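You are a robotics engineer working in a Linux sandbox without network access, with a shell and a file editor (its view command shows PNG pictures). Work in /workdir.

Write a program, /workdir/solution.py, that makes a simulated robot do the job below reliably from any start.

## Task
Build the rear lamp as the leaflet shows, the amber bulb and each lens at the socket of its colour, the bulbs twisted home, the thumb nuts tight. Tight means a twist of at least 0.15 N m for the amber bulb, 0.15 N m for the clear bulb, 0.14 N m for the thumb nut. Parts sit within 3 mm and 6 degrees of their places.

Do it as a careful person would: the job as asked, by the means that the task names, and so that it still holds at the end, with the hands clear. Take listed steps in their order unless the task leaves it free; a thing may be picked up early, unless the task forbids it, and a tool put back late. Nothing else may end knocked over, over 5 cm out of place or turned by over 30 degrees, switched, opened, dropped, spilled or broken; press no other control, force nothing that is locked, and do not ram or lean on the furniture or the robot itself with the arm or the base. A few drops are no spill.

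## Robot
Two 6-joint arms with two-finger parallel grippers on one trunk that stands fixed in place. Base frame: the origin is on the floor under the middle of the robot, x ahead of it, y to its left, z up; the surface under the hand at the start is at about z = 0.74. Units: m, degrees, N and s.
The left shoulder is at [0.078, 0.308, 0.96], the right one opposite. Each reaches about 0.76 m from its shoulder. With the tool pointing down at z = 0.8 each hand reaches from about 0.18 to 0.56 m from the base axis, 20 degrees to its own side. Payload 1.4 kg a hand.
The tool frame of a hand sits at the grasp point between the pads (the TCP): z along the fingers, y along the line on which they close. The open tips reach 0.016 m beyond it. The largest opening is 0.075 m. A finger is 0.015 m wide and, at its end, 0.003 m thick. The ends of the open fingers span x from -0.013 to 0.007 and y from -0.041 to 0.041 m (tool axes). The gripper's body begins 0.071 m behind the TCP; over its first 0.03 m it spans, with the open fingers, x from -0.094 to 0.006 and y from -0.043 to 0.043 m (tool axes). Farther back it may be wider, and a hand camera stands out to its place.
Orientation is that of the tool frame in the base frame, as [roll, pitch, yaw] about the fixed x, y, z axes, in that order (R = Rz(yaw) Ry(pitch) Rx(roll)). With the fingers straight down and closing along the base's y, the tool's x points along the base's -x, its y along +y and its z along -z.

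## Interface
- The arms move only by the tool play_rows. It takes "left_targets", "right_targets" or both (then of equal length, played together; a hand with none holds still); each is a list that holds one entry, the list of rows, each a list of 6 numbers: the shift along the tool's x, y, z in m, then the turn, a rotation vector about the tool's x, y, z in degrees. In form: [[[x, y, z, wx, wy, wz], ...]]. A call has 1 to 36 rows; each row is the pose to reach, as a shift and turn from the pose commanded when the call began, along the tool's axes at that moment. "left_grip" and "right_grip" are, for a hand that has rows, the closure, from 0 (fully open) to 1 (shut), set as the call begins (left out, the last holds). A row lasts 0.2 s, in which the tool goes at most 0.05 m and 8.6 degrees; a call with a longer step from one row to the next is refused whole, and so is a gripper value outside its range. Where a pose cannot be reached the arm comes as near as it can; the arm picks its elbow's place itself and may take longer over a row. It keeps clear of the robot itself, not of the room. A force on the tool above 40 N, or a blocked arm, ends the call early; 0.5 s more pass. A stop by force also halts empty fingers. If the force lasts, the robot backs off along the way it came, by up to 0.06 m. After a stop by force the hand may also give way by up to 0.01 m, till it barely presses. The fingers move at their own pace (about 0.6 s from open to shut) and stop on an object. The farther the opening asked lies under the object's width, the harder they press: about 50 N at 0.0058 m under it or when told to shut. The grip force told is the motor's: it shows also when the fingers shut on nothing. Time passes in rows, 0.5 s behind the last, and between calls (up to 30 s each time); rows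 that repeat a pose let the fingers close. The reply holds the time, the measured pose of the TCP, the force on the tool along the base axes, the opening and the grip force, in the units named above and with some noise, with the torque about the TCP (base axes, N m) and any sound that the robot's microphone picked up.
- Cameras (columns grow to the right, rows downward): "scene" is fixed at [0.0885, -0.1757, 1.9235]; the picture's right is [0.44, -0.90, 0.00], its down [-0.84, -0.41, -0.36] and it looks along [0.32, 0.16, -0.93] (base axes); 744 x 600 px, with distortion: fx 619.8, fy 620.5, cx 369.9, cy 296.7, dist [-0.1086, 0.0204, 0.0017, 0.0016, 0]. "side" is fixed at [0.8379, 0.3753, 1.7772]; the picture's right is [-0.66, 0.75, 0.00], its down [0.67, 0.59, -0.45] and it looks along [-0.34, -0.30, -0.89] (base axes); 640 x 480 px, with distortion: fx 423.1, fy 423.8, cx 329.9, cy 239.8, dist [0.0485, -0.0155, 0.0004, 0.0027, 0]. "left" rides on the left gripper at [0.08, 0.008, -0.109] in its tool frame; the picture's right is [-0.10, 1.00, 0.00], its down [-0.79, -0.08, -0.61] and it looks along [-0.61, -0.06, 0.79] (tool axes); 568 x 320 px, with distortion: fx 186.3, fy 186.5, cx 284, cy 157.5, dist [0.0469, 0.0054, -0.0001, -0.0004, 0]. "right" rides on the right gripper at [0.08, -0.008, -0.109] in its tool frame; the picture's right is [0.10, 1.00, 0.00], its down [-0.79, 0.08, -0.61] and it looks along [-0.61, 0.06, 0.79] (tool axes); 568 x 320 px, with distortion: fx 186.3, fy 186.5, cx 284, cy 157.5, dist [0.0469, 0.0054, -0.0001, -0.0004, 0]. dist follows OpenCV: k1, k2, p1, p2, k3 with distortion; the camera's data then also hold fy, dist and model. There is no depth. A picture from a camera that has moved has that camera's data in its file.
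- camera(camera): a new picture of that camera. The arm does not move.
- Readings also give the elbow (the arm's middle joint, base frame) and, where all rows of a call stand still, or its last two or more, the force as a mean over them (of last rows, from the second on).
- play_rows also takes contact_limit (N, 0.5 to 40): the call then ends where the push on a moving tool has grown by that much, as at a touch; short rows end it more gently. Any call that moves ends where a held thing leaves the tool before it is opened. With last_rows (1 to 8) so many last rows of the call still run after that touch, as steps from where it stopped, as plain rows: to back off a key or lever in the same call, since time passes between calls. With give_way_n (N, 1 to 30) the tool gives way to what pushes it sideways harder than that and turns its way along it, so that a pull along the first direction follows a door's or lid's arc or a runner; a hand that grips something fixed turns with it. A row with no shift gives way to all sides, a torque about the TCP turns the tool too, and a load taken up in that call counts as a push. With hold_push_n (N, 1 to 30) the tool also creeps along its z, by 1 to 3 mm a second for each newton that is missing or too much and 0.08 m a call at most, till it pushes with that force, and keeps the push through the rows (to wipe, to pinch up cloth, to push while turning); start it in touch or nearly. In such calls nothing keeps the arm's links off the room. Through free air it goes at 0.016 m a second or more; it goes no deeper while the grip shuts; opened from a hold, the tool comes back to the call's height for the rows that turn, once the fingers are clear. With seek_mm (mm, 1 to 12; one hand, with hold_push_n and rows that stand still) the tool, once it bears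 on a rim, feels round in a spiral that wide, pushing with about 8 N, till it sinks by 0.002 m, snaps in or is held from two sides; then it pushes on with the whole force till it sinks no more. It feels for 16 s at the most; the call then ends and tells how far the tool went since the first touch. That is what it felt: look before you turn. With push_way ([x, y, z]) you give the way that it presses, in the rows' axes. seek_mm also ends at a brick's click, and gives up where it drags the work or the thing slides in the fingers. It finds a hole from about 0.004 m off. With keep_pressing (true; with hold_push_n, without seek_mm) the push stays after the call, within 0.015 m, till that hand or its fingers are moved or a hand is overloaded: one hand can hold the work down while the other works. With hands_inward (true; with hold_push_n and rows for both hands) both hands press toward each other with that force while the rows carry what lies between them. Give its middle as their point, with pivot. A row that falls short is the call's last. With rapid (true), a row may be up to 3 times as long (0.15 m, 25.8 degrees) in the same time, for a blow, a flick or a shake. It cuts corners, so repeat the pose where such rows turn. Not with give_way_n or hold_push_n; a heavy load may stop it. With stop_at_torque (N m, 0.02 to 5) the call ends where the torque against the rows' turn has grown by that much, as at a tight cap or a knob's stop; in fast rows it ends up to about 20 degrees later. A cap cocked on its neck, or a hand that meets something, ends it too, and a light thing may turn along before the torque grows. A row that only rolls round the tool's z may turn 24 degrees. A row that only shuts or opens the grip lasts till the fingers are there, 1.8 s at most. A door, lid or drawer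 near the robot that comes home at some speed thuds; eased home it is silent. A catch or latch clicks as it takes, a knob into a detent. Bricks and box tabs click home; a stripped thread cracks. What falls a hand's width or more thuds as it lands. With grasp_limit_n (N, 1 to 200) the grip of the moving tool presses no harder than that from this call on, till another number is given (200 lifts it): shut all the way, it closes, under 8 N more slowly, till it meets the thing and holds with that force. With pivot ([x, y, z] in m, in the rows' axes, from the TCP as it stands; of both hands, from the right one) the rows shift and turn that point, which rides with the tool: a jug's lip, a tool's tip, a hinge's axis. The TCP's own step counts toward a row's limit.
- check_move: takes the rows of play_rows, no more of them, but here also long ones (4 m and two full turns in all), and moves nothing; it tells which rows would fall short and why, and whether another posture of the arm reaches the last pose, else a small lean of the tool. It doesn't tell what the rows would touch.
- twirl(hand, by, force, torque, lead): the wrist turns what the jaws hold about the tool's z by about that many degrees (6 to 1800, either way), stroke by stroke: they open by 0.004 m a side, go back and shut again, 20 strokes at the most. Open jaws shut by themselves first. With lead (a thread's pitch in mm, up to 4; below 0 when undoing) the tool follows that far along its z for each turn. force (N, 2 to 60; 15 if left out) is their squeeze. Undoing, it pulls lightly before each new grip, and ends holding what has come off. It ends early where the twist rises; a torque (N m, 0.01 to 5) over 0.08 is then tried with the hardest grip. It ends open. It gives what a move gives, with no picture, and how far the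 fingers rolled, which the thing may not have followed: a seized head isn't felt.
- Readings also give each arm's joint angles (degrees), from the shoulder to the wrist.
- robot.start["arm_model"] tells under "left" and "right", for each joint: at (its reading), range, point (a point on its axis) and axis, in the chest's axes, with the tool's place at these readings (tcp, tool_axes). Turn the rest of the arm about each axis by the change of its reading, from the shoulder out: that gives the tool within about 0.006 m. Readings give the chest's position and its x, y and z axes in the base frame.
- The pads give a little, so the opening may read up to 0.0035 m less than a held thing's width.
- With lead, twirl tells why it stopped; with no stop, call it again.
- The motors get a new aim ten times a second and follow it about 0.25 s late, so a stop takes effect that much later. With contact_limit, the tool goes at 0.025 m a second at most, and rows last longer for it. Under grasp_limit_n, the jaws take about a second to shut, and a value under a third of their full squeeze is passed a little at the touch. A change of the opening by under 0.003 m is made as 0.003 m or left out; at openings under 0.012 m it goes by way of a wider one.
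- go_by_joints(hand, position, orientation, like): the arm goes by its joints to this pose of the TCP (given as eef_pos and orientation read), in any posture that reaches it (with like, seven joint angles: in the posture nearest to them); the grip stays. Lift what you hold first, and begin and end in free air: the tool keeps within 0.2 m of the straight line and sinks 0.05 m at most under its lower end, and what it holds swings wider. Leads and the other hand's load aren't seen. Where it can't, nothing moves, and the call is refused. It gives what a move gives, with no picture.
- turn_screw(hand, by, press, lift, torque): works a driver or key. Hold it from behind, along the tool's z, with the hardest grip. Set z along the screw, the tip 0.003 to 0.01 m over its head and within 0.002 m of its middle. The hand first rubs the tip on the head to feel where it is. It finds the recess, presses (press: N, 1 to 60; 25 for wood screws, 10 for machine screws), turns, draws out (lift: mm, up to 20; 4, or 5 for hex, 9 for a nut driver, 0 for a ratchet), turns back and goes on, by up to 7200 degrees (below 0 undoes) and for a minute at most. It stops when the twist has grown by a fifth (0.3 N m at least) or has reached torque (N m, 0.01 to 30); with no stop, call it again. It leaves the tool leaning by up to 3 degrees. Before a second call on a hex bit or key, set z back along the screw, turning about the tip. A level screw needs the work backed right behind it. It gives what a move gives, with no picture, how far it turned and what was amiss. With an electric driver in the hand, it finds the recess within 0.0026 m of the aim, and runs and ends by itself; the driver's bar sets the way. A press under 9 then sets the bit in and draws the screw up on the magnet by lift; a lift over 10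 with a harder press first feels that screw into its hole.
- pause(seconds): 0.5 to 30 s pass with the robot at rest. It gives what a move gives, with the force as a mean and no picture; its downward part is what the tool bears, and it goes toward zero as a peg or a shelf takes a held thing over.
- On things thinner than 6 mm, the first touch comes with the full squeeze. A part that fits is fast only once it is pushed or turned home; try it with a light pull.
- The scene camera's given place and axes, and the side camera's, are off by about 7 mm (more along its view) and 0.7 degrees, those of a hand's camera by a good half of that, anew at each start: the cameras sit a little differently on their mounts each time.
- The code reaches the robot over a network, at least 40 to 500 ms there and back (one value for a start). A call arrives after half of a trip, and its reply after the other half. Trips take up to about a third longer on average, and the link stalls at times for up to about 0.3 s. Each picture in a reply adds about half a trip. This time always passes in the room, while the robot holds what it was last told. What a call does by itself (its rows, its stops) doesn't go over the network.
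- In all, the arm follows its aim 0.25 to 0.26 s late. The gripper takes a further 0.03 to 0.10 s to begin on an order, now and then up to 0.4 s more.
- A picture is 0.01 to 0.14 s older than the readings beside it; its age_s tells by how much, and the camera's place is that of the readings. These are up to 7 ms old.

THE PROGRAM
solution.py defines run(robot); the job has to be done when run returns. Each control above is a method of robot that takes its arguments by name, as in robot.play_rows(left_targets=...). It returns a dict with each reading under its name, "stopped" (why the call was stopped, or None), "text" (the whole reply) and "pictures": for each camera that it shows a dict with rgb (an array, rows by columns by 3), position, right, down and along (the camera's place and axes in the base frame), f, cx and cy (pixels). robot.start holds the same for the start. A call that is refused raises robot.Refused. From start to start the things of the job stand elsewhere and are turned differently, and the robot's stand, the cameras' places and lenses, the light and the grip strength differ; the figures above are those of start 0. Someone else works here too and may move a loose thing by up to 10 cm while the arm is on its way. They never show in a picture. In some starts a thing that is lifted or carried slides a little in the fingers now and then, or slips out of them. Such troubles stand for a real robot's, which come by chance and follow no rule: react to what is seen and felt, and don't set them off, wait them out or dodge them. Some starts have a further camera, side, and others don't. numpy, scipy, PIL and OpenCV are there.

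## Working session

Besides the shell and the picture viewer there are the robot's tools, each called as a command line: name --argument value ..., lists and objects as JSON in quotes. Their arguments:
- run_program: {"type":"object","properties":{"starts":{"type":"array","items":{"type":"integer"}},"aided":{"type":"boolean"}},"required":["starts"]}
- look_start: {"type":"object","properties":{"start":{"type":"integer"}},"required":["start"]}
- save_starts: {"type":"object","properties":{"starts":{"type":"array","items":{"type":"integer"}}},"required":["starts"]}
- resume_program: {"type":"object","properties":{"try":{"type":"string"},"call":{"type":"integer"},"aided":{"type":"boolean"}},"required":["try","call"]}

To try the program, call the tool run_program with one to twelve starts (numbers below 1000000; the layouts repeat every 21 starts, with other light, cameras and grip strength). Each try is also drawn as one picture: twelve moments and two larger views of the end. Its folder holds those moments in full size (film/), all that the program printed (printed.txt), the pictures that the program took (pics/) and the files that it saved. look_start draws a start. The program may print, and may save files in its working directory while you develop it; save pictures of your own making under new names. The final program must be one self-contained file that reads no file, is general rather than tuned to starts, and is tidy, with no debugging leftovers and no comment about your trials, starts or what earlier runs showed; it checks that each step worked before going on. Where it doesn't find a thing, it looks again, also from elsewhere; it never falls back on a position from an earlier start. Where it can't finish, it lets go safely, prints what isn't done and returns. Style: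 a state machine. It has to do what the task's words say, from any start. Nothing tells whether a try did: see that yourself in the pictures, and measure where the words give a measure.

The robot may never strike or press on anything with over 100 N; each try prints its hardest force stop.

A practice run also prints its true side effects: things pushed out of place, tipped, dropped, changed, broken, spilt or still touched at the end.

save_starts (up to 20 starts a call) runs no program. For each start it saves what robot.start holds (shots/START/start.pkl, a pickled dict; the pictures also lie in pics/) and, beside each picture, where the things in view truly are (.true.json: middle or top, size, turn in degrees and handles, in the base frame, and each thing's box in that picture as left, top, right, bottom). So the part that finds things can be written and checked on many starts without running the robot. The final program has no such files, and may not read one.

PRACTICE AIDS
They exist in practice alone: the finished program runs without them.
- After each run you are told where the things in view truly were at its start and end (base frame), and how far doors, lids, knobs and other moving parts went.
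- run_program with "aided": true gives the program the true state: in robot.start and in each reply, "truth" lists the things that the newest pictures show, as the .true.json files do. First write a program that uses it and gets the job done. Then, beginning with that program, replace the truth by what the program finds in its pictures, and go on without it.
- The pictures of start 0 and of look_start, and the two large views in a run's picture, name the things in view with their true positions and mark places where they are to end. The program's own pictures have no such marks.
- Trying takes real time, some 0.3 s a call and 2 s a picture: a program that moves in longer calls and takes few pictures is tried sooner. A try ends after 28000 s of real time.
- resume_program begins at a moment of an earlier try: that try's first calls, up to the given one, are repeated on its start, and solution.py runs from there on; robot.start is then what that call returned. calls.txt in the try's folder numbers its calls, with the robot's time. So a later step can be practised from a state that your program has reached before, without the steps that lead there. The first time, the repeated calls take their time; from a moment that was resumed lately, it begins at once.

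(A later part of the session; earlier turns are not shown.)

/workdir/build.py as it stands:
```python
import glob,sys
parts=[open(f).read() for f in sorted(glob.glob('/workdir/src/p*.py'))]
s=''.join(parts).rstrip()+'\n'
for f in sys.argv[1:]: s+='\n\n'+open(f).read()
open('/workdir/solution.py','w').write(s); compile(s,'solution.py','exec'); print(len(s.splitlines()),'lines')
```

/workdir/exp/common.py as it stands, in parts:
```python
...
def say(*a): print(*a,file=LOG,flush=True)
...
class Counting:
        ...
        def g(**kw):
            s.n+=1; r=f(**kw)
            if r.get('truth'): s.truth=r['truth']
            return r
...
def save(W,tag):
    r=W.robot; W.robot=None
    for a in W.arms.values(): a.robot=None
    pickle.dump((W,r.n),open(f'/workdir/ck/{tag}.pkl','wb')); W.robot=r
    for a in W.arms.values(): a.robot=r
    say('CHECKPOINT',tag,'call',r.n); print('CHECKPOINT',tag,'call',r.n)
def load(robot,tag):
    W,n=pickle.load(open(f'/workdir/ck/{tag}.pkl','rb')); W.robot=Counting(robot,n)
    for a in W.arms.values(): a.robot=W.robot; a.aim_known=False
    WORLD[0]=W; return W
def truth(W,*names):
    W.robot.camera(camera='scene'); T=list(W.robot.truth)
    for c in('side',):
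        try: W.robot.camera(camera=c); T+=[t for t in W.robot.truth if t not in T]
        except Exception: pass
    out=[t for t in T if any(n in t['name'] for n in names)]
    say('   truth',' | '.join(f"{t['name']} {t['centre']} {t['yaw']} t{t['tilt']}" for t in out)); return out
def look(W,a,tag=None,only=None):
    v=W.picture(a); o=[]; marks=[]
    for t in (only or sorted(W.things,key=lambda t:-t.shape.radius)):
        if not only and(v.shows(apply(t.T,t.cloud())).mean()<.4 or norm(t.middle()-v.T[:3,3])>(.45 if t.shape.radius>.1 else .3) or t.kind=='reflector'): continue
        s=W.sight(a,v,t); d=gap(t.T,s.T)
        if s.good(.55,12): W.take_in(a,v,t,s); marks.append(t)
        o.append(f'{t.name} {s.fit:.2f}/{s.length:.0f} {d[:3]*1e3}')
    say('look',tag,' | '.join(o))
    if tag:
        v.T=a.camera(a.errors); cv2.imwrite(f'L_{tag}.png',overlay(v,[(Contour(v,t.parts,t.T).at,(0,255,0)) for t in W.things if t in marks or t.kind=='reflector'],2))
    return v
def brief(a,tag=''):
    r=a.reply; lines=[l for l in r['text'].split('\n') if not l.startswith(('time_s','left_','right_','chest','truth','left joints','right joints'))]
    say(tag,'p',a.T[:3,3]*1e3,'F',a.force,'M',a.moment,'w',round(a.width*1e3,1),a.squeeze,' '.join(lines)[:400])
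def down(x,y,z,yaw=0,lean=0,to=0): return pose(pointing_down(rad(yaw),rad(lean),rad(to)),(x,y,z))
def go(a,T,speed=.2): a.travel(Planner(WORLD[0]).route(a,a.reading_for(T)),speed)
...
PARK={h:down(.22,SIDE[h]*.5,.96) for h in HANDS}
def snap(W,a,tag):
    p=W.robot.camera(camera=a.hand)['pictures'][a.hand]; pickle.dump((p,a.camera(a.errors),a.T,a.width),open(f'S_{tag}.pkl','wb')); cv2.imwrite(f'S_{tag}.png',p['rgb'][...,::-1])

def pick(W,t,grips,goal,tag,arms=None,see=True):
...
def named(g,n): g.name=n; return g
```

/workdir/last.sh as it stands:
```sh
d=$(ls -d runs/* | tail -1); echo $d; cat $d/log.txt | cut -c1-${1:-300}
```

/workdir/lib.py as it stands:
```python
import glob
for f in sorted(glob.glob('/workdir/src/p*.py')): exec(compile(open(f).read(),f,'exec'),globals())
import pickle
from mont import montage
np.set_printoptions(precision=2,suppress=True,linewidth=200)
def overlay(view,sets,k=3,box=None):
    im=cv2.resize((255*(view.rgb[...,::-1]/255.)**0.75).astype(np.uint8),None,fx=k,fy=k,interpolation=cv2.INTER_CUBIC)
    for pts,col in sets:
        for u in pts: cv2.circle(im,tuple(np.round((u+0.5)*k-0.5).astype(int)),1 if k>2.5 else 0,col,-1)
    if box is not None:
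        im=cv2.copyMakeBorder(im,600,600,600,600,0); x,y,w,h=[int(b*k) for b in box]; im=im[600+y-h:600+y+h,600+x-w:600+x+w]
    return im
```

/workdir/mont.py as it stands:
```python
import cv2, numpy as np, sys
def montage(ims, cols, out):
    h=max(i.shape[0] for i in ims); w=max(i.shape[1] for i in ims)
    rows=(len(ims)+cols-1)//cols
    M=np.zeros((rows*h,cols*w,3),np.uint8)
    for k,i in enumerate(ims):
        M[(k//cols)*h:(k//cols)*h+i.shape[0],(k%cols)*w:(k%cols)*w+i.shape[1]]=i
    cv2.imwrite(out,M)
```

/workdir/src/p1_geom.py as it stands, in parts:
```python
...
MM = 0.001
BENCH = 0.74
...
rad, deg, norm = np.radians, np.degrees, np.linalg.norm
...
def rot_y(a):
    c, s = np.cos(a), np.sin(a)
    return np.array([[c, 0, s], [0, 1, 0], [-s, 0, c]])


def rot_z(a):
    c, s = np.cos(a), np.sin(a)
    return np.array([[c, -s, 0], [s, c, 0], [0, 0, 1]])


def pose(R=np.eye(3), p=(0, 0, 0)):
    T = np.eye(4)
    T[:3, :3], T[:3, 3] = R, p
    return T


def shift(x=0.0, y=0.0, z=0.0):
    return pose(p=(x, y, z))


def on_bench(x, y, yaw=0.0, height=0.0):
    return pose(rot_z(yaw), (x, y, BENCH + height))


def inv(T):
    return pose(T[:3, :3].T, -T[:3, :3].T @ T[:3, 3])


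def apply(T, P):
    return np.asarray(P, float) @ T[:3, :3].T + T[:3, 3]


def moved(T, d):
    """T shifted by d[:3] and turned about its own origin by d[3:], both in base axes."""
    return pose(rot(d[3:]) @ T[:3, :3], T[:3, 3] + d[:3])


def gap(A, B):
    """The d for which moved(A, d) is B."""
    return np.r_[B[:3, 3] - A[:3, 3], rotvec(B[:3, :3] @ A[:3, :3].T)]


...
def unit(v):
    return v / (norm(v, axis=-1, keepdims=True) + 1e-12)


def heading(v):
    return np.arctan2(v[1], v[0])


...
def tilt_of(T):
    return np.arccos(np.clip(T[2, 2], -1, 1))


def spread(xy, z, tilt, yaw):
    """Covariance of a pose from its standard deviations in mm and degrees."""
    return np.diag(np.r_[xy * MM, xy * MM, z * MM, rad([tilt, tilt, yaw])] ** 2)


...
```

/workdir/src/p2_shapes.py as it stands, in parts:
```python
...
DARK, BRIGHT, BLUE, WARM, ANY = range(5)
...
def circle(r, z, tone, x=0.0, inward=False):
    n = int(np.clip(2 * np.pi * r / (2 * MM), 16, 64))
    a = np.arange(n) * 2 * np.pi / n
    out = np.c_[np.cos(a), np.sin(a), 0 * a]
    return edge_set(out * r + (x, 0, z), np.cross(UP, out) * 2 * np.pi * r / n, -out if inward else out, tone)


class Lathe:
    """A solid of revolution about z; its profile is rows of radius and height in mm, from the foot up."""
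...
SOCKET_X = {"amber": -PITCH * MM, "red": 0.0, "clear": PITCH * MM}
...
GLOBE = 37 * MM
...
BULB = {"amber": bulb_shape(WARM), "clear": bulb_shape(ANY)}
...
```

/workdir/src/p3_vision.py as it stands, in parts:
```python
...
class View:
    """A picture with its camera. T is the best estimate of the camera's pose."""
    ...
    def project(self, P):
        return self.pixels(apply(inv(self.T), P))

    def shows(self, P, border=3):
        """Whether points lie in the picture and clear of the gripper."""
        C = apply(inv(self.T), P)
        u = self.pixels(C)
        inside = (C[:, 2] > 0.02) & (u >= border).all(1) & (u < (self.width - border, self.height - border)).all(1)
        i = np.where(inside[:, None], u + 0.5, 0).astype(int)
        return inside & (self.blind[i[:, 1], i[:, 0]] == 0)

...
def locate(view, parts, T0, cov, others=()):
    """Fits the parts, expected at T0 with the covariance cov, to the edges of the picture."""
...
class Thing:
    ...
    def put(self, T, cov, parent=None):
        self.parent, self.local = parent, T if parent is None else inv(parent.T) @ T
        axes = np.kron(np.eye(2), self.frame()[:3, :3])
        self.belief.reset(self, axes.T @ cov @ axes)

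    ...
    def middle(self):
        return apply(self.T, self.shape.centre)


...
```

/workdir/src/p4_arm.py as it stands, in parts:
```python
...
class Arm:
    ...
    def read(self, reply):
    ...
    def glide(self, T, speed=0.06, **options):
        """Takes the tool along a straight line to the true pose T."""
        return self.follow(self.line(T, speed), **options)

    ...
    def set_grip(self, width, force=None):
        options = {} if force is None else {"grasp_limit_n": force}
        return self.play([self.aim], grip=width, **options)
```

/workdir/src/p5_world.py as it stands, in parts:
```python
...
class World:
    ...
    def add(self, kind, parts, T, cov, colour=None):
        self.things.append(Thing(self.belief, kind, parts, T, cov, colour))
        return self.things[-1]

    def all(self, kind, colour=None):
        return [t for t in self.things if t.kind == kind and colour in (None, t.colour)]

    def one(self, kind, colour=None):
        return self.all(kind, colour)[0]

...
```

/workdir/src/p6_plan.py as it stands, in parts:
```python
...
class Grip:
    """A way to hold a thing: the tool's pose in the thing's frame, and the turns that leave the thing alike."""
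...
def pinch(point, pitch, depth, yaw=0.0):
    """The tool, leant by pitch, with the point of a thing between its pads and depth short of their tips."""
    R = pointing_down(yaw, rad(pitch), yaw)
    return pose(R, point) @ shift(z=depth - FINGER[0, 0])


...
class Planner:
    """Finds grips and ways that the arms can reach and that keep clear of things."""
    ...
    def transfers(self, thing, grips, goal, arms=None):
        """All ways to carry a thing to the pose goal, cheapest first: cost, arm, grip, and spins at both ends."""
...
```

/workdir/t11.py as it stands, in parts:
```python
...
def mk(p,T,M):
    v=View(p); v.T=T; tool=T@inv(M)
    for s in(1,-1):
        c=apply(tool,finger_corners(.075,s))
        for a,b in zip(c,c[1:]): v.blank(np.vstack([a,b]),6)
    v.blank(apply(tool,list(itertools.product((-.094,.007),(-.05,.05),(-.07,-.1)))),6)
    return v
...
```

View /workdir/v/m1.png

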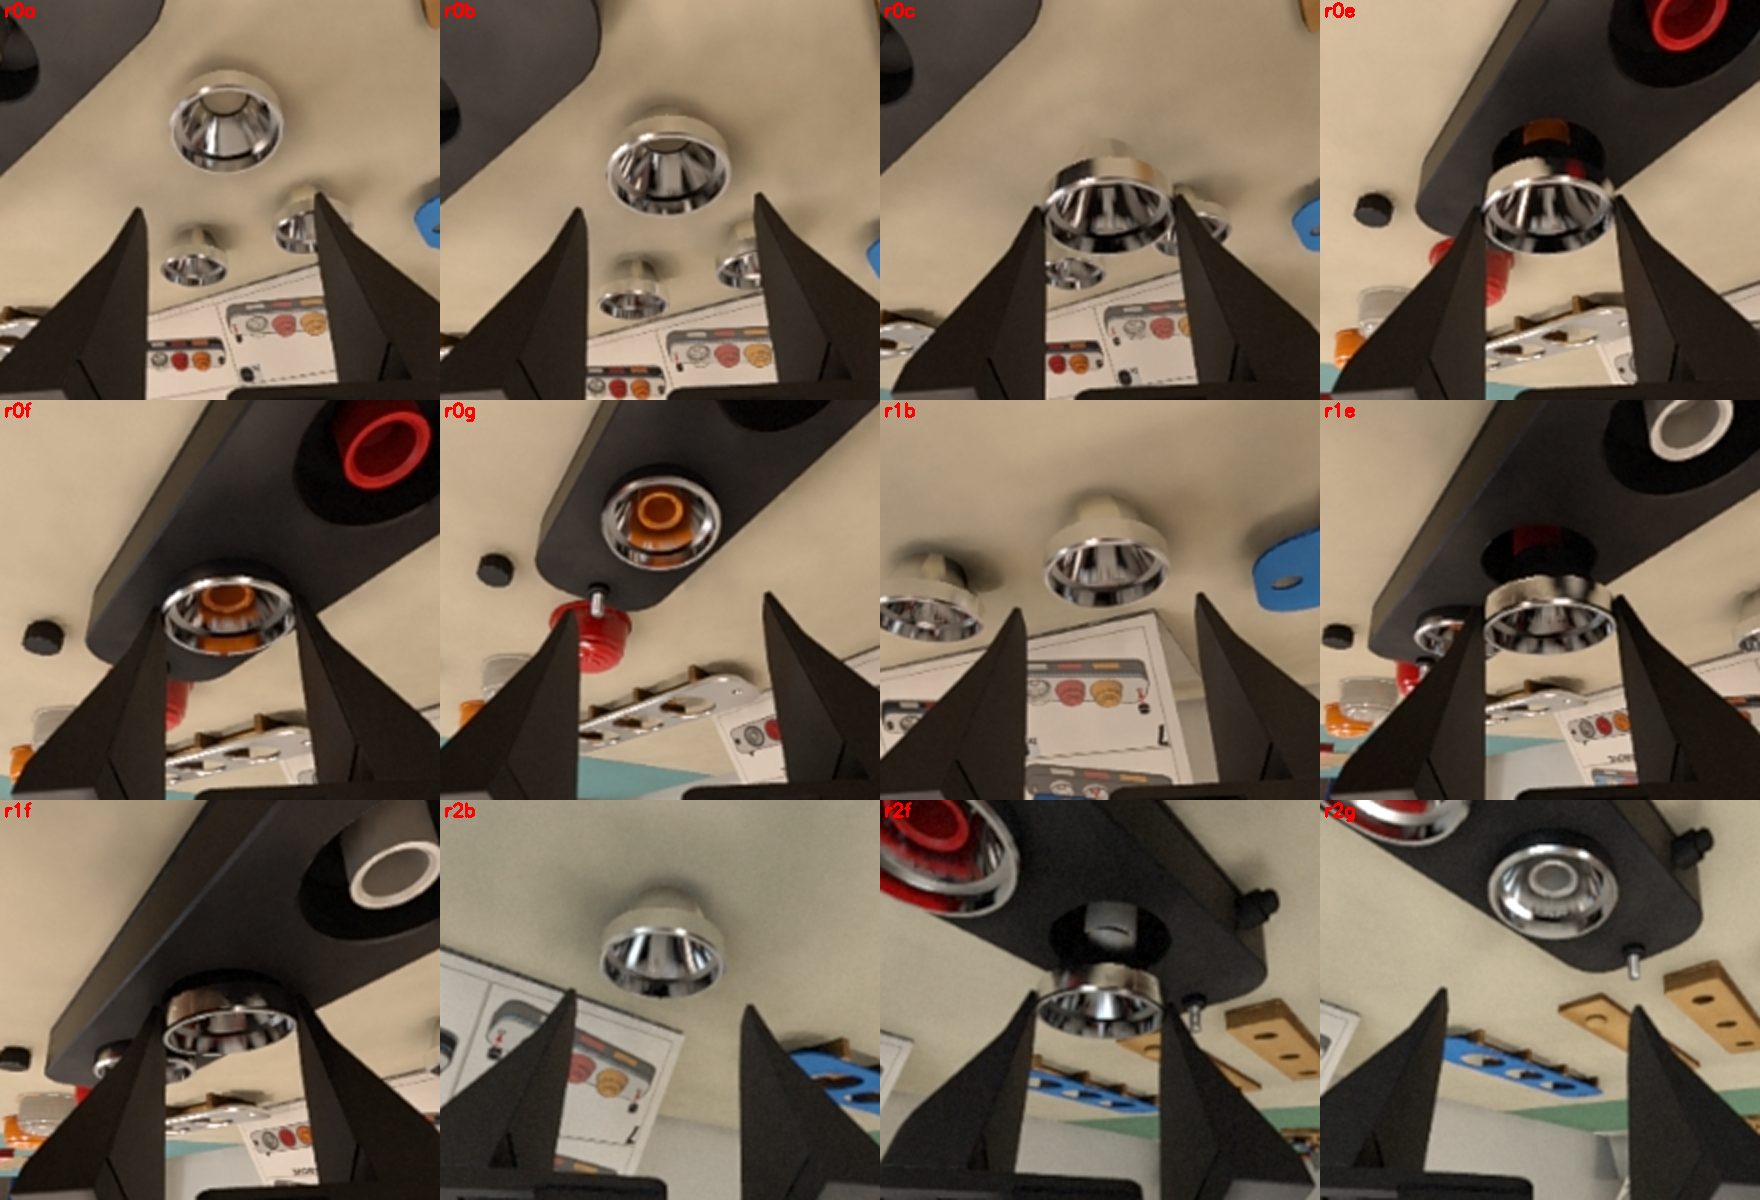

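```bash
cd /workdir; cat > e4.py <<'E'
from t11 import *
P=[(.479,.098),(.584,.096),(.579,-.001)]
S=[]
for p,T,M in V:
    for c in P:
        q=np.r_[c,.772]
        if norm(T[:3,3]-q)<.24:
            v=View(p); v.T=T; u=v.project(q[None])[0]
            if 40<u[0]<528 and 40<u[1]<200:
                v=mk(p,T,M)
                if v.shows(q+circle(.03,0,0)[:,:3]).all(): S.append((v,q))
print(len(S)); pickle.dump([(dict(rgb=v.rgb),) for v,q in S[:0]],open('/dev/null','wb'))
r=np.arange(16,32,.5)*MM; a=np.arange(0,360,10)
for z in(30,31,32,33):
    A=[]
    for v,q in S:
        h=heading(v.T[:3,3]-q)+rad(a); X=np.r_[q[:2],BENCH+z*MM]+r[:,None,None]*np.c_[np.cos(h),np.sin(h),0*h]
        u=v.project(X); A.append(map_coordinates(v.lab[...,0],[u[...,1],u[...,0]],order=1))
    A=np.mean(A,0); print('z',z)
    for nm,i in(('near',[35,0,1]),('side',[8,9,10,26,27,28]),('far',[17,18,19])):
        p=A[:,i].mean(1); g=np.gradient(p); print('  ',nm,'rise at',r[g.argmax()]*1e3,g.max().round(1),'peak',r[p.argmax()]*1e3,p.max().round(),'fall',r[g.argmin()]*1e3,g.min().round(1))
ims=[]
for v,q in S[:24]:
    X=np.stack(np.meshgrid(np.arange(-34,34,.33),np.arange(-34,34,.33)),-1)*MM; R=rot_z(heading(v.T[:3,3]-q)+np.pi/2)
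    u=v.project(q+np.concatenate([X,0*X[...,:1]],-1)@R.T).astype(np.float32); ims.append(cv2.remap(v.rgb[...,::-1],u[...,0],u[...,1],cv2.INTER_CUBIC))
ims.append(np.mean(ims,0).astype(np.uint8))
montage(ims[-16:],8,'v/m1.png')
E
python3 e4.py
```

```text
Traceback (most recent call last):
  File "/workdir/e4.py", line 1, in <module>
    from t11 import *
  File "/workdir/t11.py", line 11, in <module>
    TH=[Thing('housing',housing_parts(),on_bench(.4634,-.1103,rad(172.8))),Thing('seal',SEAL,on_bench(.6495,.3061,rad(-89),.017)),Thing('bezel',BEZEL,on_bench(.584,-.3714,rad(-100.7),.017)),
        ~~~~~^^^^^^^^^^^^^^^^^^^^^^^^^^^^^^^^^^^^^^^^^^^^^^^^^^^^^^^^^^^^^
TypeError: Thing.__init__() missing 2 required positional arguments: 'T' and 'cov'
```

View /workdir/v/m1.png

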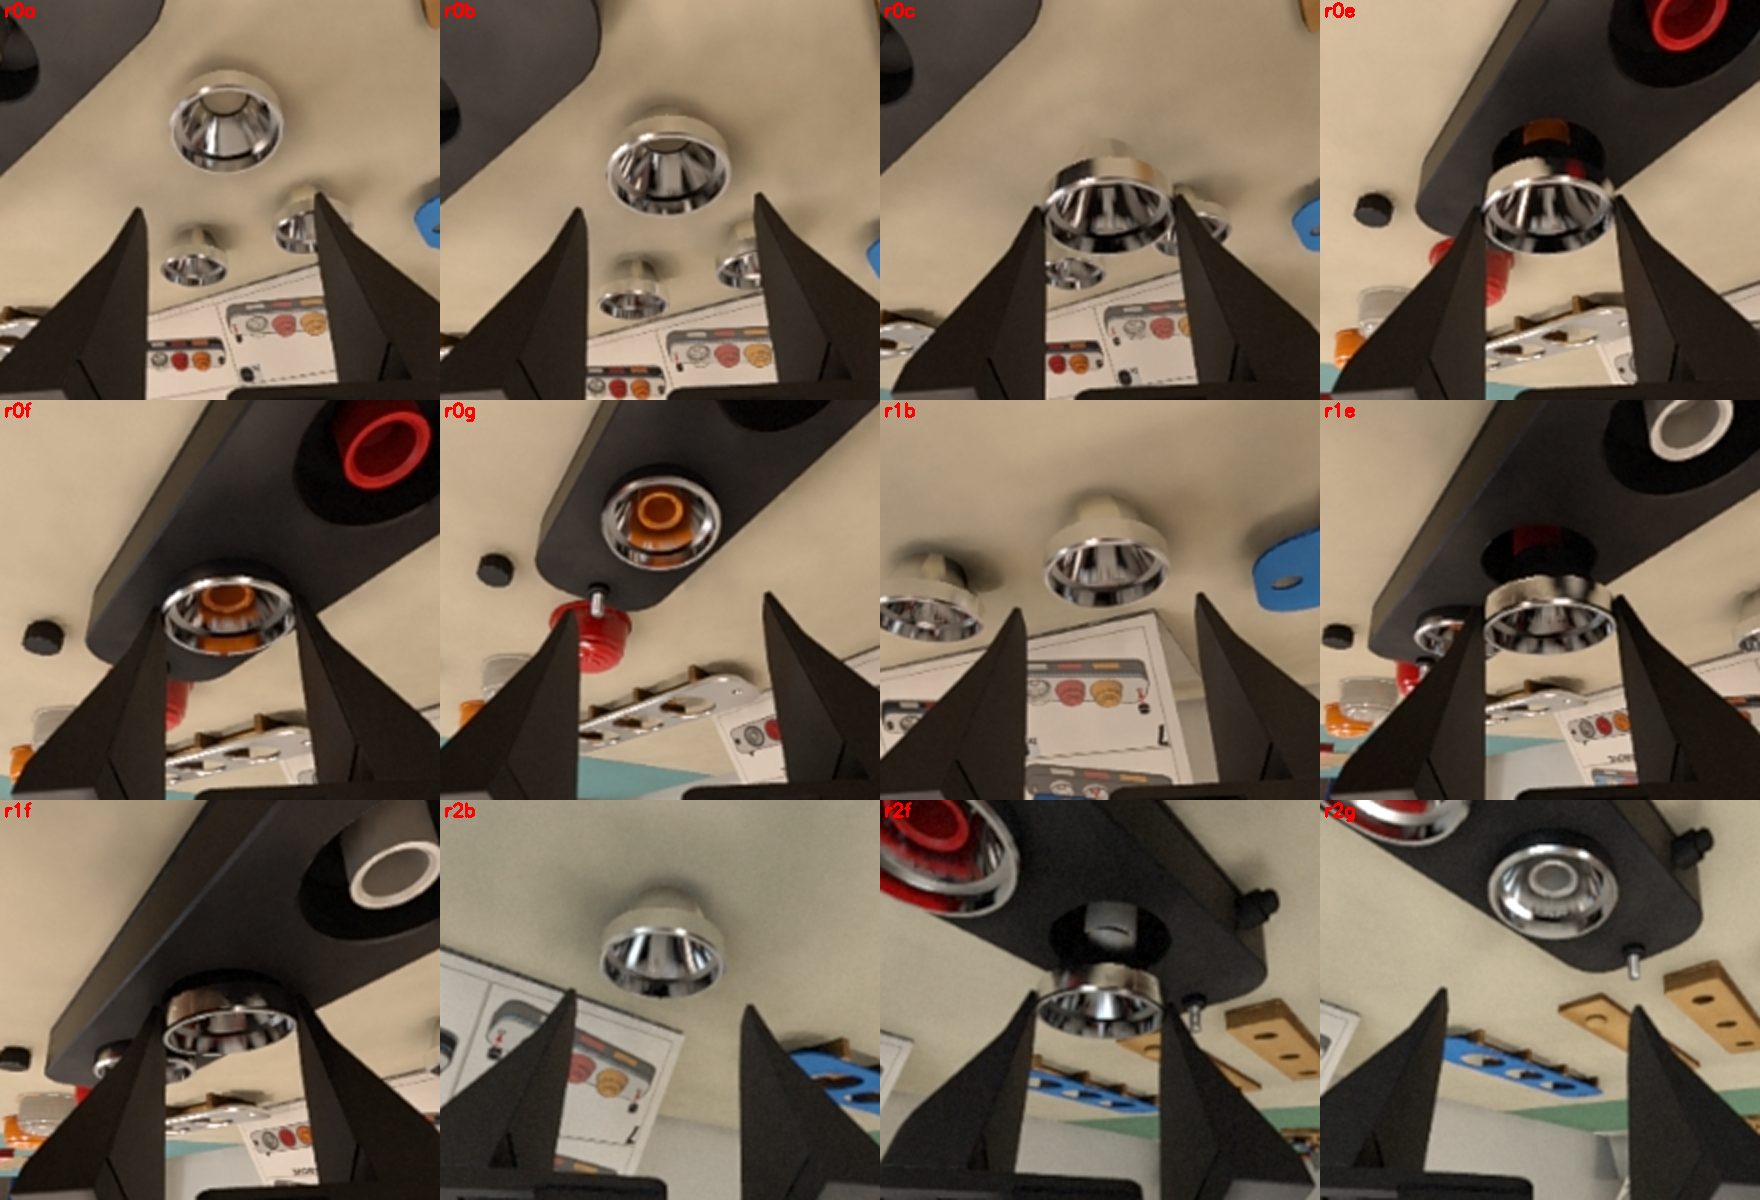

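```bash
cd /workdir; sed -i 's/^TH=\[/_B=Belief(); _T=Thing\ndef Thing(k,p,T,c=None): return _T(_B,k,p,T,spread(1,1,1,1),c)\nTH=[/' t11.py; sed -i 's/montage(ims\[-16:\],8/montage(ims[-12:],6/' e4.py; python3 e4.py
```

```text
16
z 30
   near rise at 23.0 5.1 peak 24.5 53.0 fall 19.0 -3.0
   side rise at 24.5 3.3 peak 31.5 53.0 fall 26.5 -1.6
   far rise at 26.000000000000004 5.4 peak 27.5 60.0 fall 20.5 -2.7
z 31
   near rise at 23.5 4.2 peak 30.5 51.0 fall 19.0 -2.9
   side rise at 24.5 3.6 peak 31.5 54.0 fall 26.5 -1.7
   far rise at 25.0 5.1 peak 27.0 61.0 fall 21.0 -2.3
z 32
   near rise at 23.5 3.3 peak 31.0 51.0 fall 19.0 -2.8
   side rise at 24.5 3.6 peak 31.5 54.0 fall 26.000000000000004 -1.5
   far rise at 24.5 4.3 peak 26.5 61.0 fall 20.5 -2.0
z 33
   near rise at 23.5 2.6 peak 31.5 51.0 fall 19.5 -2.8
   side rise at 24.0 3.7 peak 31.5 54.0 fall 26.000000000000004 -1.7
   far rise at 24.0 3.6 peak 26.000000000000004 61.0 fall 19.5 -1.5
```

View /workdir/v/m1.png

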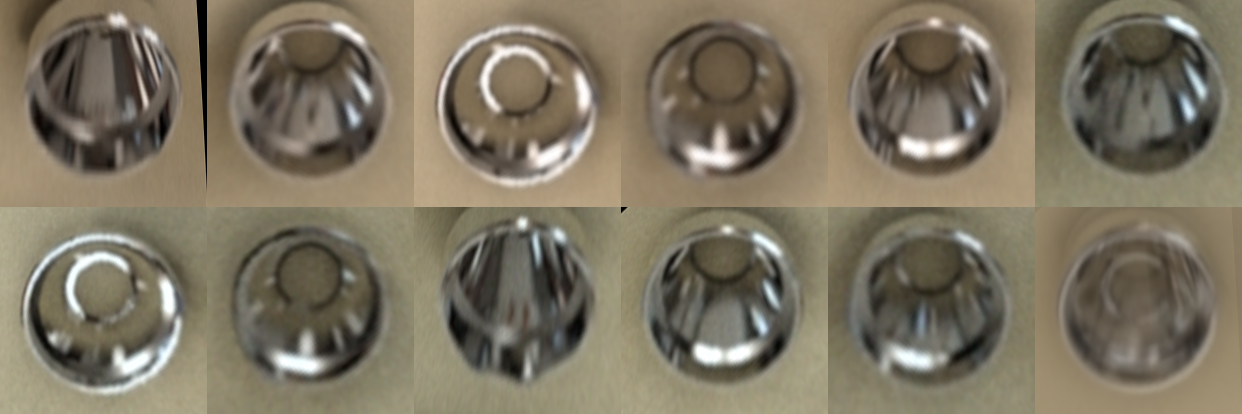

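```bash
cd /workdir; sed -i 's/^REFLECTOR = .*/REFLECTOR = Lathe([(15, 0), (22, 22.9), (26.8, 23), (26.8, 32)],\n                  rings=[(24.2, 32, BRIGHT, True), (26.8, 32, ANY, False)])/' src/p2_shapes.py; cat > e5.py <<'E'
from t11 import *
rg=np.random.default_rng(0)
def test(parts,T,c=spread(4,.7,.3,.1),far=.27):
    R=[]
    for p,Tc,M in V:
        if norm(Tc[:3,3]-T[:3,3])>far: continue
        v=View(p); v.T=Tc; u=v.project(T[None,:3,3])[0]
        if not(40<u[0]<528 and 20<u[1]<250): continue
        v=mk(p,Tc,M)
        if v.shows(apply(T,parts[0][0].cloud)).mean()<.9: continue
        s=locate(v,parts,moved(T,rg.multivariate_normal(np.zeros(6),c*.6)),c); d=gap(T,s.T); h=unit((Tc[:3,3]-T[:3,3])*(1,1,0))
        R.append(np.r_[d[:3]*1e3,d[:3]@h*1e3,s.fit,s.length])
    R=np.array(R); e=norm(R[:,:2]-np.median(R[:,:2],0),axis=1); print(len(R),np.median(R,0),'err',np.percentile(e,[50,90,100]),'fit',np.percentile(R[:,4],[0,10]))
if __name__=='__main__':
  for rings in([(24.2,32,BRIGHT,True),(26.8,32,ANY,False)],[(24.2,32,BRIGHT,True)],[(26.8,32,ANY,False)],[(24.2,32,BRIGHT,True),(26.8,32,BLUE,False)],[(26.8,32,BLUE,False)]):
    S=Lathe([(15,0),(22,22.9),(26.8,23),(26.8,32)],rings=rings); print(rings)
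    for c in[(.479,.098),(.584,.096),(.579,-.001)]: test([(S,np.eye(4))],on_bench(*c))
E
python3 e5.py
```

```text
[(24.2, 32, 1, True), (26.8, 32, 4, False)]
10 [ -1.01   0.72   0.13   0.84   0.76 182.21] err [0.6  1.36 1.71] fit [0.62 0.66]
8 [ -1.3    0.48   0.25   1.31   0.7  142.94] err [0.7  1.15 1.3 ] fit [0.55 0.55]
7 [ -1.72   0.14   0.11   1.78   0.62 174.72] err [0.67 1.72 2.66] fit [0.54 0.57]
[(24.2, 32, 1, True)]
10 [-0.44  0.64  0.23  0.18  0.88 86.52] err [0.56 0.92 1.59] fit [0.82 0.83]
8 [-0.85  1.02 -0.07  0.97  0.86 67.66] err [1.08 3.75 8.47] fit [0.34 0.48]
7 [-1.3   0.13  0.07  1.66  0.83 83.33] err [0.84 1.78 2.61] fit [0.81 0.81]
[(26.8, 32, 4, False)]
10 [-1.27  0.93 -0.61  0.93  0.84 95.56] err [0.92 1.54 2.3 ] fit [0.65 0.77]
8 [-1.81  0.78 -0.66  1.9   0.81 74.91] err [0.65 0.94 1.1 ] fit [0.74 0.75]
7 [-2.48  0.16 -0.94  2.71  0.85 92.68] err [1.18 2.13 2.56] fit [0.75 0.76]
[(24.2, 32, 1, True), (26.8, 32, 2, False)]
10 [ -0.78   0.66   0.18   0.74   0.81 182.23] err [0.36 0.72 1.25] fit [0.67 0.73]
8 [ -1.11   0.29  -0.04   1.14   0.69 142.36] err [0.74 1.27 1.27] fit [0.6  0.63]
7 [ -1.7    0.08   0.14   1.74   0.76 175.21] err [0.59 1.85 2.84] fit [0.66 0.69]
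[(26.8, 32, 2, False)]
10 [-0.77  0.66 -0.1   0.73  0.9  95.9 ] err [0.43 0.9  1.14] fit [0.65 0.67]
8 [-1.12  0.44 -0.16  1.29  0.8  74.76] err [0.66 1.14 1.26] fit [0.73 0.76]
7 [-1.89  0.15 -0.61  1.91  0.77 92.21] err [1.07 1.84 2.68] fit [0.7 0.7]
```

```bash
cd /workdir; python3 - <<'E'
s=open('src/p2_shapes.py').read()
s=s.replace("rings=[(24.2, 32, BRIGHT, True), (26.8, 32, ANY, False)]","rings=[(24.2, 31.3, BRIGHT, True), (26.8, 31.3, BLUE, False)]")
open('src/p2_shapes.py','w').write(s)
s=open('exp/common.py').read()
s=s.replace(" or t.kind=='reflector'): continue",")or(t.kind=='reflector' and t.T[2,3]>.745): continue").replace(" if t in marks or t.kind=='reflector']"," if t in marks]")
s+='''
def lying(x,y,h,tilt=82):
    """globe centre over x,y; h = heading from cap to globe"""
    R=rot_z(h)@rot_y(rad(tilt)); return pose(R,np.array([x,y,BENCH+.013])-R[:,2]*GLOBE)
'''
open('exp/common.py','w').write(s)
E
cat > exp/x4.py <<'E'
def run(robot):
    W=load(robot,'refl0'); L,R=W.arms['left'],W.arms['right']; a=L
    H=W.one('housing')
    for t,s in zip(W.all('reflector'),('amber','red','clear')): t.put(H.T@shift(SOCKET_X[s],0,.008),spread(.5,.3,.3,.1),H)
    for k,(c,x,y) in enumerate((('amber',.326,.207),('clear',.314,.299),('clear',.319,.421))):
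        go(a,down(x,y,.80,0)); v=look(W,a); snap(W,a,f'b{k}'); out=[]
        for h in rad(np.arange(0,360,30)):
            T=lying(x+.012*np.cos(h),y+.012*np.sin(h),h); s=locate(v,[(BULB[c],np.eye(4))],T,spread(3,.5,.5,10)); out.append((s.fit,s))
        say([round(o[0],2) for o in out]); s=max(out,key=lambda o:o[0])[1]
        t=W.add('bulb',BULB[c],s.T,spread(2,.5,1,5),c); look(W,a,f'b{k}',[t]); say(t.middle(),deg(heading(t.T[:3,2])))
        go(a,down(x,y,.79,70)); look(W,a); look(W,a,f'c{k}',[t]); say(t.middle(),deg(heading(t.T[:3,2])),deg(tilt_of(t.T))); snap(W,a,f'c{k}')
    save(W,'bulbs0')
E
python3 build.py exp/common.py exp/x4.py
```

```text
1100 lines
```

resume_program --try "013_start0" --call 147 --aided true

```text
start 0: the program ran to its end; ended at 245 s after 25 calls; force stops 2, the hardest at 40 N; side effects: none; picture: runs/014_start0/film.png
truly, at the start (base frame, m): lamp housing middle [0.462, -0.117, 0.764], turned 173.0 degrees; reflector bowl middle [0.479, 0.098, 0.756], turned -64.0 degrees; amber lens middle [0.442, -0.479, 0.759], turned 168.0 degrees; reflector bowl middle [0.584, 0.096, 0.756], turned 13.0 degrees; red lens middle [0.444, -0.245, 0.759], turned 2.0 degrees; reflector bowl middle [0.579, -0.001, 0.756], turned -159.0 degrees; clear lens middle [0.427, -0.356, 0.759], turned -78.0 degrees; blue seal middle [0.65, 0.306, 0.758], turned -89.0 degrees; chrome bezel middle [0.584, -0.371, 0.76], turned -100.0 degrees; amber bulb middle [0.326, 0.207, 0.751], turned 19.0 degrees; clear bulb middle [0.314, 0.299, 0.751], turned 114.0 degrees; clear bulb middle [0.319, 0.421, 0.751], turned 124.0 degrees; thumb nut middle [0.36, -0.216, 0.747], turned -160.0 degrees; thumb nut middle [0.349, -0.401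, 0.747], turned 122.0 degrees; bulb block middle [0.383, 0.276, 0.748], turned -90.0 degrees; reflector block middle [0.478, 0.306, 0.747], turned -90.0 degrees
truly, at the end (base frame, m): lamp housing middle [0.388, -0.031, 0.764], turned 95.0 degrees; reflector bowl middle [0.402, -0.105, 0.764], turned -81.0 degrees; amber lens middle [0.442, -0.479, 0.759], turned 168.0 degrees; reflector bowl middle [0.396, -0.031, 0.764], turned -13.0 degrees; red lens middle [0.444, -0.245, 0.759], turned 2.0 degrees; reflector bowl middle [0.389, 0.043, 0.764], turned -147.0 degrees; clear lens middle [0.427, -0.356, 0.759], turned -78.0 degrees; blue seal middle [0.65, 0.306, 0.758], turned -89.0 degrees; chrome bezel middle [0.584, -0.371, 0.76], turned -100.0 degrees; amber bulb middle [0.326, 0.207, 0.751], turned 19.0 degrees; clear bulb middle [0.314, 0.299, 0.751], turned 114.0 degrees; clear bulb middle [0.319, 0.421, 0.751], turned 124.0 degrees; thumb nut middle [0.36, -0.216, 0.747], turned -160.0 degrees; thumb nut middle [0.349, -0.401, 0.747], turned 122.0 degrees; bulb block middle [0.383, 0.276, 0.748], turned -90.0 degrees; reflector block middle [0.478, 0.306, 0.747], turned -90.0 degrees
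CHECKPOINT bulbs0 call 172
```

```bash
cd /workdir; sh last.sh; cat > looks.py <<'E'
import sys,cv2,numpy as np,glob
from mont import montage
d=sorted(glob.glob('runs/*'))[-1]; k=float(sys.argv[1]); cols=int(sys.argv[2]); w,h=[2*int(x) for x in sys.argv[3].split('x')]; ims=[]
for t in sys.argv[4:]:
    if t[0]=='S': im=cv2.resize((255*(cv2.imread(f'{d}/S_{t[1:]}.png')/255.)**.75).astype(np.uint8),None,fx=2,fy=2,interpolation=cv2.INTER_CUBIC)
    else: im=cv2.imread(f'{d}/L_{t}.png')
    im=im[max(260-h//2,0):260+h//2,max(568-w//2,0):568+w//2]
    im=cv2.resize(im,None,fx=k/2,fy=k/2,interpolation=cv2.INTER_CUBIC); cv2.putText(im,t,(4,16),0,.6,(0,0,255),2); ims.append(im)
montage(ims,cols,'v/m1.png')
E
python3 looks.py 3 3 130x120 b0 b1 b2 c0 c1 c2
```

```text
runs/014_start0
look None housing 0.96/157 [ 0.59  0.44 -0.87] | rblock 0.72/99 [ 0.43 -0.47 -0.03] | bblock 0.70/166 [-0.25  0.44 -0.05]
[np.float64(0.13), np.float64(0.17), np.float64(0.34), np.float64(0.25), np.float64(0.41), np.float64(0.15), np.float64(0.42), np.float64(0.44), np.float64(0.55), np.float64(0.96), np.float64(0.43), np.float64(0.41)]
look b0 amber bulb 0.99/70 [ 0.62  0.12 -0.71]
[0.33 0.21 0.75] -98.83793091500154
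look None seal 1.00/256 [-0.39  1.54 -0.87] | bblock 0.68/138 [ 1.24 -0.75 -0.27] | amber bulb 0.99/68 [ 0.85 -0.28 -1.58]
look c0 amber bulb 0.98/70 [-0.09  0.13 -0.6 ]
[0.33 0.21 0.75] -99.01197918609626 82.28060092283471
look None housing 0.90/165 [2.89 0.55 0.87] | rblock 0.34/90 [-0.29 -0.03 -0.84] | bblock 0.68/119 [-0.56 -0.06 -0.71] | amber bulb 0.98/68 [ 0.   -1.19  0.29]
[np.float64(0.71), np.float64(0.42), np.float64(0.38), np.float64(0.35), np.float64(0.31), np.float64(0.4), np.float64(0.46), np.float64(0.39), np.float64(0.38), np.float64(0.34), np.float64(0.34), np.float64(0.67)]
look b1 clear bulb 0.74/69 [-0.02 -0.21 -0.38]
[0.31 0.3  0.75] 0.7259464223361632
look None seal 1.00/258 [ 0.04 -0.27 -0.6 ] | rblock 0.89/164 [ 0.3   0.29 -0.27] | bblock 0.72/213 [0.11 0.05 0.04] | amber bulb 0.84/84 [-0.12 -0.32  0.03] | clear bulb 0.71/72 [ 0.82 -1.58 -2.08]
look c1 clear bulb 0.67/72 [-0.14 -0.01 -0.21]
[0.31 0.3  0.75] 2.5289047922344365 81.7164033270121
look None rblock 0.81/80 [0.17 2.15 0.62] | bblock 0.84/138 [-0.15 -0.22  0.31] | amber bulb 0.91/100 [ 0.21 -0.56  0.18] | clear bulb 0.71/77 [ 0.78  0.6  -0.84]
[np.float64(0.73), np.float64(0.67), np.float64(0.48), np.float64(0.39), np.float64(0.3), np.float64(0.49), np.float64(0.44), np.float64(0.43), np.float64(0.26), np.float64(0.33), np.float64(0.35), np.float64(0.54)]
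look b2 clear bulb 0.74/69 [-0.48 -0.27  0.12]
[0.32 0.42 0.75] 10.915455192309258
look None rblock 0.93/150 [-0.42  0.42 -1.13] | bblock 0.72/122 [-0.01  0.41 -0.3 ] | clear bulb 0.63/74 [ 0.06 -0.48 -1.08]
look c2 clear bulb 0.71/73 [ 0.1  -0.19 -0.44]
[0.32 0.42 0.75] 12.041236588438192 80.28917566767929
CHECKPOINT bulbs0 call 172
```

View /workdir/v/m1.png

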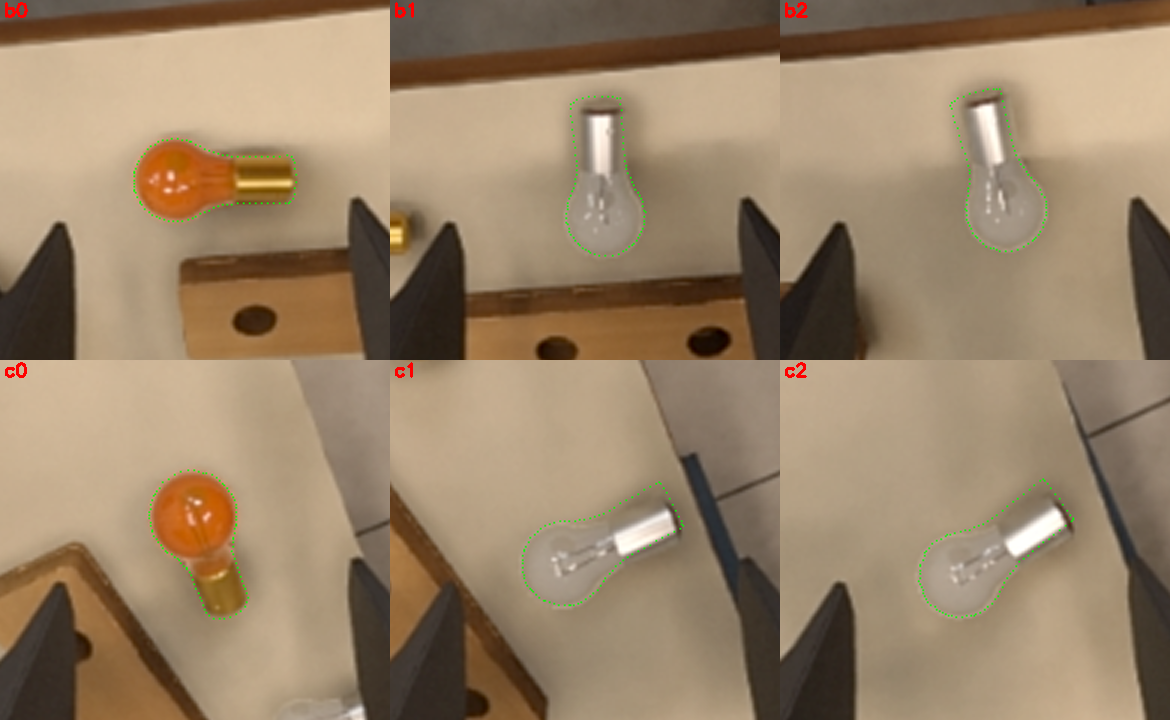

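```bash
cd /workdir; cat > exp/x5.py <<'E'
def run(robot):
    W=load(robot,'bulbs0'); L,R=W.arms['left'],W.arms['right']; H=W.one('housing')
    grips=[named(Grip(pinch((0,0,GLOBE),p,.006),.026,.040,15,cost=(p/50)**2),p) for s in(1,-1) for p in s*np.arange(35,71,5)]
    B=W.all('bulb')
    for t,sock in zip(B,('amber','red','clear')):
        ways=Planner(W).transfers(t,grips,H.T@shift(SOCKET_X[sock],0,.018)); say(t.name,[(round(float(w[0]),1),w[1].hand[0],int(w[2].name)) for w in ways[:8]])
    t=B[1]; sock='red'; k=0
    a,g,s1=pick(W,t,grips,H.T@shift(SOCKET_X[sock],0,.018),'b')
    look(W,a,'held',[t]); say('in hand',gap(inv(g.tool),t.local)*[1e3,1e3,1e3,57,57,57])
    def target(z): return H.T@shift(SOCKET_X[sock],0,z)@s1@inv(t.local)
    go(a,target(.07),.12); look(W,a,'p1',[H,t]); a.glide(target(.04),.03); look(W,a,'p2',[H,t]); a.glide(target(.033),.03); look(W,a,'p3',[H,t]); say('q',deg(a.q))
    save(W,'over0')
    for z in(.029,.025,.021,.017,.013,.009):
        a.glide(target(z),.03); brief(a,f'z{z} err {gap(target(z),a.T)[:3]*1e3}')
    snap(W,a,'f'); a.set_grip(.040); a.held=None; snap(W,a,'g'); a.glide(shift(z=.04)@a.T); snap(W,a,'h'); t.put(H.T@shift(SOCKET_X[sock],0,.013),spread(1,3,1,1)); go(a,PARK[a.hand])
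    truth(W,'bulb','housing')
    save(W,'in0')
E
python3 build.py exp/common.py exp/x5.py
```

```text
1105 lines
```

resume_program --try "014_start0" --call 172 --aided true

```text
start 0: the program ran to its end; ended at 288 s after 33 calls; force stops 0; side effects: none; picture: runs/015_start0/film.png
truly, at the start (base frame, m): lamp housing middle [0.462, -0.117, 0.764], turned 173.0 degrees; reflector bowl middle [0.479, 0.098, 0.756], turned -64.0 degrees; amber lens middle [0.442, -0.479, 0.759], turned 168.0 degrees; reflector bowl middle [0.584, 0.096, 0.756], turned 13.0 degrees; red lens middle [0.444, -0.245, 0.759], turned 2.0 degrees; reflector bowl middle [0.579, -0.001, 0.756], turned -159.0 degrees; clear lens middle [0.427, -0.356, 0.759], turned -78.0 degrees; blue seal middle [0.65, 0.306, 0.758], turned -89.0 degrees; chrome bezel middle [0.584, -0.371, 0.76], turned -100.0 degrees; amber bulb middle [0.326, 0.207, 0.751], turned 19.0 degrees; clear bulb middle [0.314, 0.299, 0.751], turned 114.0 degrees; clear bulb middle [0.319, 0.421, 0.751], turned 124.0 degrees; thumb nut middle [0.36, -0.216, 0.747], turned -160.0 degrees; thumb nut middle [0.349, -0.401, 0.747], turned 122.0 degrees; bulb block middle [0.383, 0.276, 0.748], turned -90.0 degrees; reflector block middle [0.478, 0.306, 0.747], turned -90.0 degrees
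truly, at the end (base frame, m): lamp housing middle [0.388, -0.031, 0.764], turned 95.0 degrees; reflector bowl middle [0.402, -0.105, 0.764], turned -81.0 degrees; amber lens middle [0.442, -0.479, 0.759], turned 168.0 degrees; reflector bowl middle [0.396, -0.031, 0.764], turned -13.0 degrees; red lens middle [0.444, -0.245, 0.759], turned 2.0 degrees; reflector bowl middle [0.389, 0.043, 0.764], turned -147.0 degrees; clear lens middle [0.427, -0.356, 0.759], turned -78.0 degrees; blue seal middle [0.65, 0.306, 0.758], turned -89.0 degrees; chrome bezel middle [0.584, -0.371, 0.76], turned -100.0 degrees; amber bulb middle [0.326, 0.207, 0.751], turned 19.0 degrees; clear bulb middle [0.395, -0.031, 0.778], turned 119.0 degrees; clear bulb middle [0.319, 0.421, 0.751], turned 124.0 degrees; thumb nut middle [0.36, -0.216, 0.747], turned -160.0 degrees; thumb nut middle [0.349, -0.401, 0.747], turned 122.0 degrees; bulb block middle [0.383, 0.276, 0.748], turned -90.0 degrees; reflector block middle [0.478, 0.306, 0.747], turned -90.0 degrees
CHECKPOINT over0 call 191
CHECKPOINT in0 call 205
```

```bash
cd /workdir; sh last.sh; python3 looks.py 2.4 4 170x150 ba bb held p1 p3 Sf Sg Sh
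```

```text
runs/015_start0
amber bulb [(2.8, 'r', -40), (3.0, 'r', -35), (3.0, 'r', -45), (3.9, 'l', 60), (4.5, 'l', 65), (4.8, 'r', -50), (5.2, 'r', -55), (5.5, 'l', -55)]
clear bulb [(3.4, 'l', 60), (4.3, 'l', 65), (4.4, 'l', 55)]
clear bulb [(3.2, 'l', 60), (4.0, 'l', 55), (4.1, 'l', 65)]
ways [(np.float64(3.4), 'l', np.int64(60)), (np.float64(4.3), 'l', np.int64(65)), (np.float64(4.4), 'l', np.int64(55))]
look ba housing 0.92/157 [-1.17 -0.47  0.38] | bblock 0.79/102 [-0.65 -0.29 -0.3 ] | amber bulb 0.97/68 [ 0.11 -0.42 -0.36] | clear bulb 0.61/65 [ 0.17 -0.33 -0.25] | clear bulb 0.73/74 [-0.21  0.56  1.18]
look bb clear bulb 0.66/75 [ 0.72  0.44 -0.15]
at [ 0.1  -0.08  0.3 ] p [328.88 300.7  762.14] F [-0.5  1.   2.4] M [-0.06  0.03 -0.06] w 38.9 0.0 stops so far: 2, the hardest at 40 N
grip p [328.98 300.59 760.56] F [-2.8  1.1  1.6] M [-0.07 -0.02  0.  ] w 24.1 11.8 stops so far: 2, the hardest at 40 N
lifted p [327.74 300.49 807.28] F [ 0.6  1.1 -2.8] M [-0.07 -0.05  0.02] w 24.1 10.8 stops so far: 2, the hardest at 40 N
look held clear bulb 0.87/55 [ 0.37  3.04 -0.11]
in hand [ 0.18  3.22 -1.19 -2.27  0.35  4.52]
look p1 housing 0.73/109 [-0.37  0.18  0.78] | clear bulb 0.83/58 [ 0.1  -0.46 -0.23]
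look p2 housing 0.80/90 [0.24 0.15 1.11] | clear bulb 0.91/42 [ 0.18  0.01 -0.18]
look p3 housing 0.87/91 [-0.08 -0.13  0.04] | clear bulb 0.96/33 [-0.02 -0.13 -0.02]
q [-41.14  32.92 131.33 -40.52   4.39  -3.74]
CHECKPOINT over0 call 191
z0.029 err [-1.02  0.19 -1.53] p [387.37 -22.82 809.48] F [-2.   2.2  2. ] M [ 0.06  0.05 -0.03] w 24.1 11.3 stops so far: 2, the hardest at 40 N
z0.025 err [ 0.49 -0.72  1.07] p [388.88 -23.73 808.08] F [-2.9  1.3  3.3] M [-0.01  0.11 -0.04] w 24.1 11.4 stops so far: 2, the hardest at 40 N
z0.021 err [ 2.52 -1.84  3.67] p [390.9  -24.85 806.68] F [-2.8  1.2  2.8] M [ 0.06  0.03 -0.05] w 24.1 11.2 stops so far: 2, the hardest at 40 N
z0.017 err [ 2.77 -1.69  6.97] p [391.14 -24.7  805.97] F [ 0.2 -0.3  3.1] M [ 0.06  0.03 -0.07] w 24.1 11.3 stops so far: 2, the hardest at 40 N
z0.013 err [ 3.71 -1.85  5.47] p [392.08 -24.86 800.47] F [-2.1  2.   1.4] M [-0.06  0.05  0.02] w 24.1 11.1 stops so far: 2, the hardest at 40 N
z0.009 err [ 3.49 -1.89  3.86] p [391.85 -24.9  794.87] F [ 0.8 -0.5  2.5] M [-0.04  0.04  0.04] w 24.1 11.1 stops so far: 2, the hardest at 40 N
   truth lamp housing [0.388, -0.031, 0.764] 95.0 t0 | amber bulb [0.326, 0.207, 0.751] 19.0 t82 | clear bulb [0.395, -0.031, 0.778] 119.0 t0 | clear bulb [0.319, 0.421, 0.751] 124.0 t82 | bulb block [0.383, 0.276, 0.748] -90.0 t0
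CHECKPOINT in0 call 205
```

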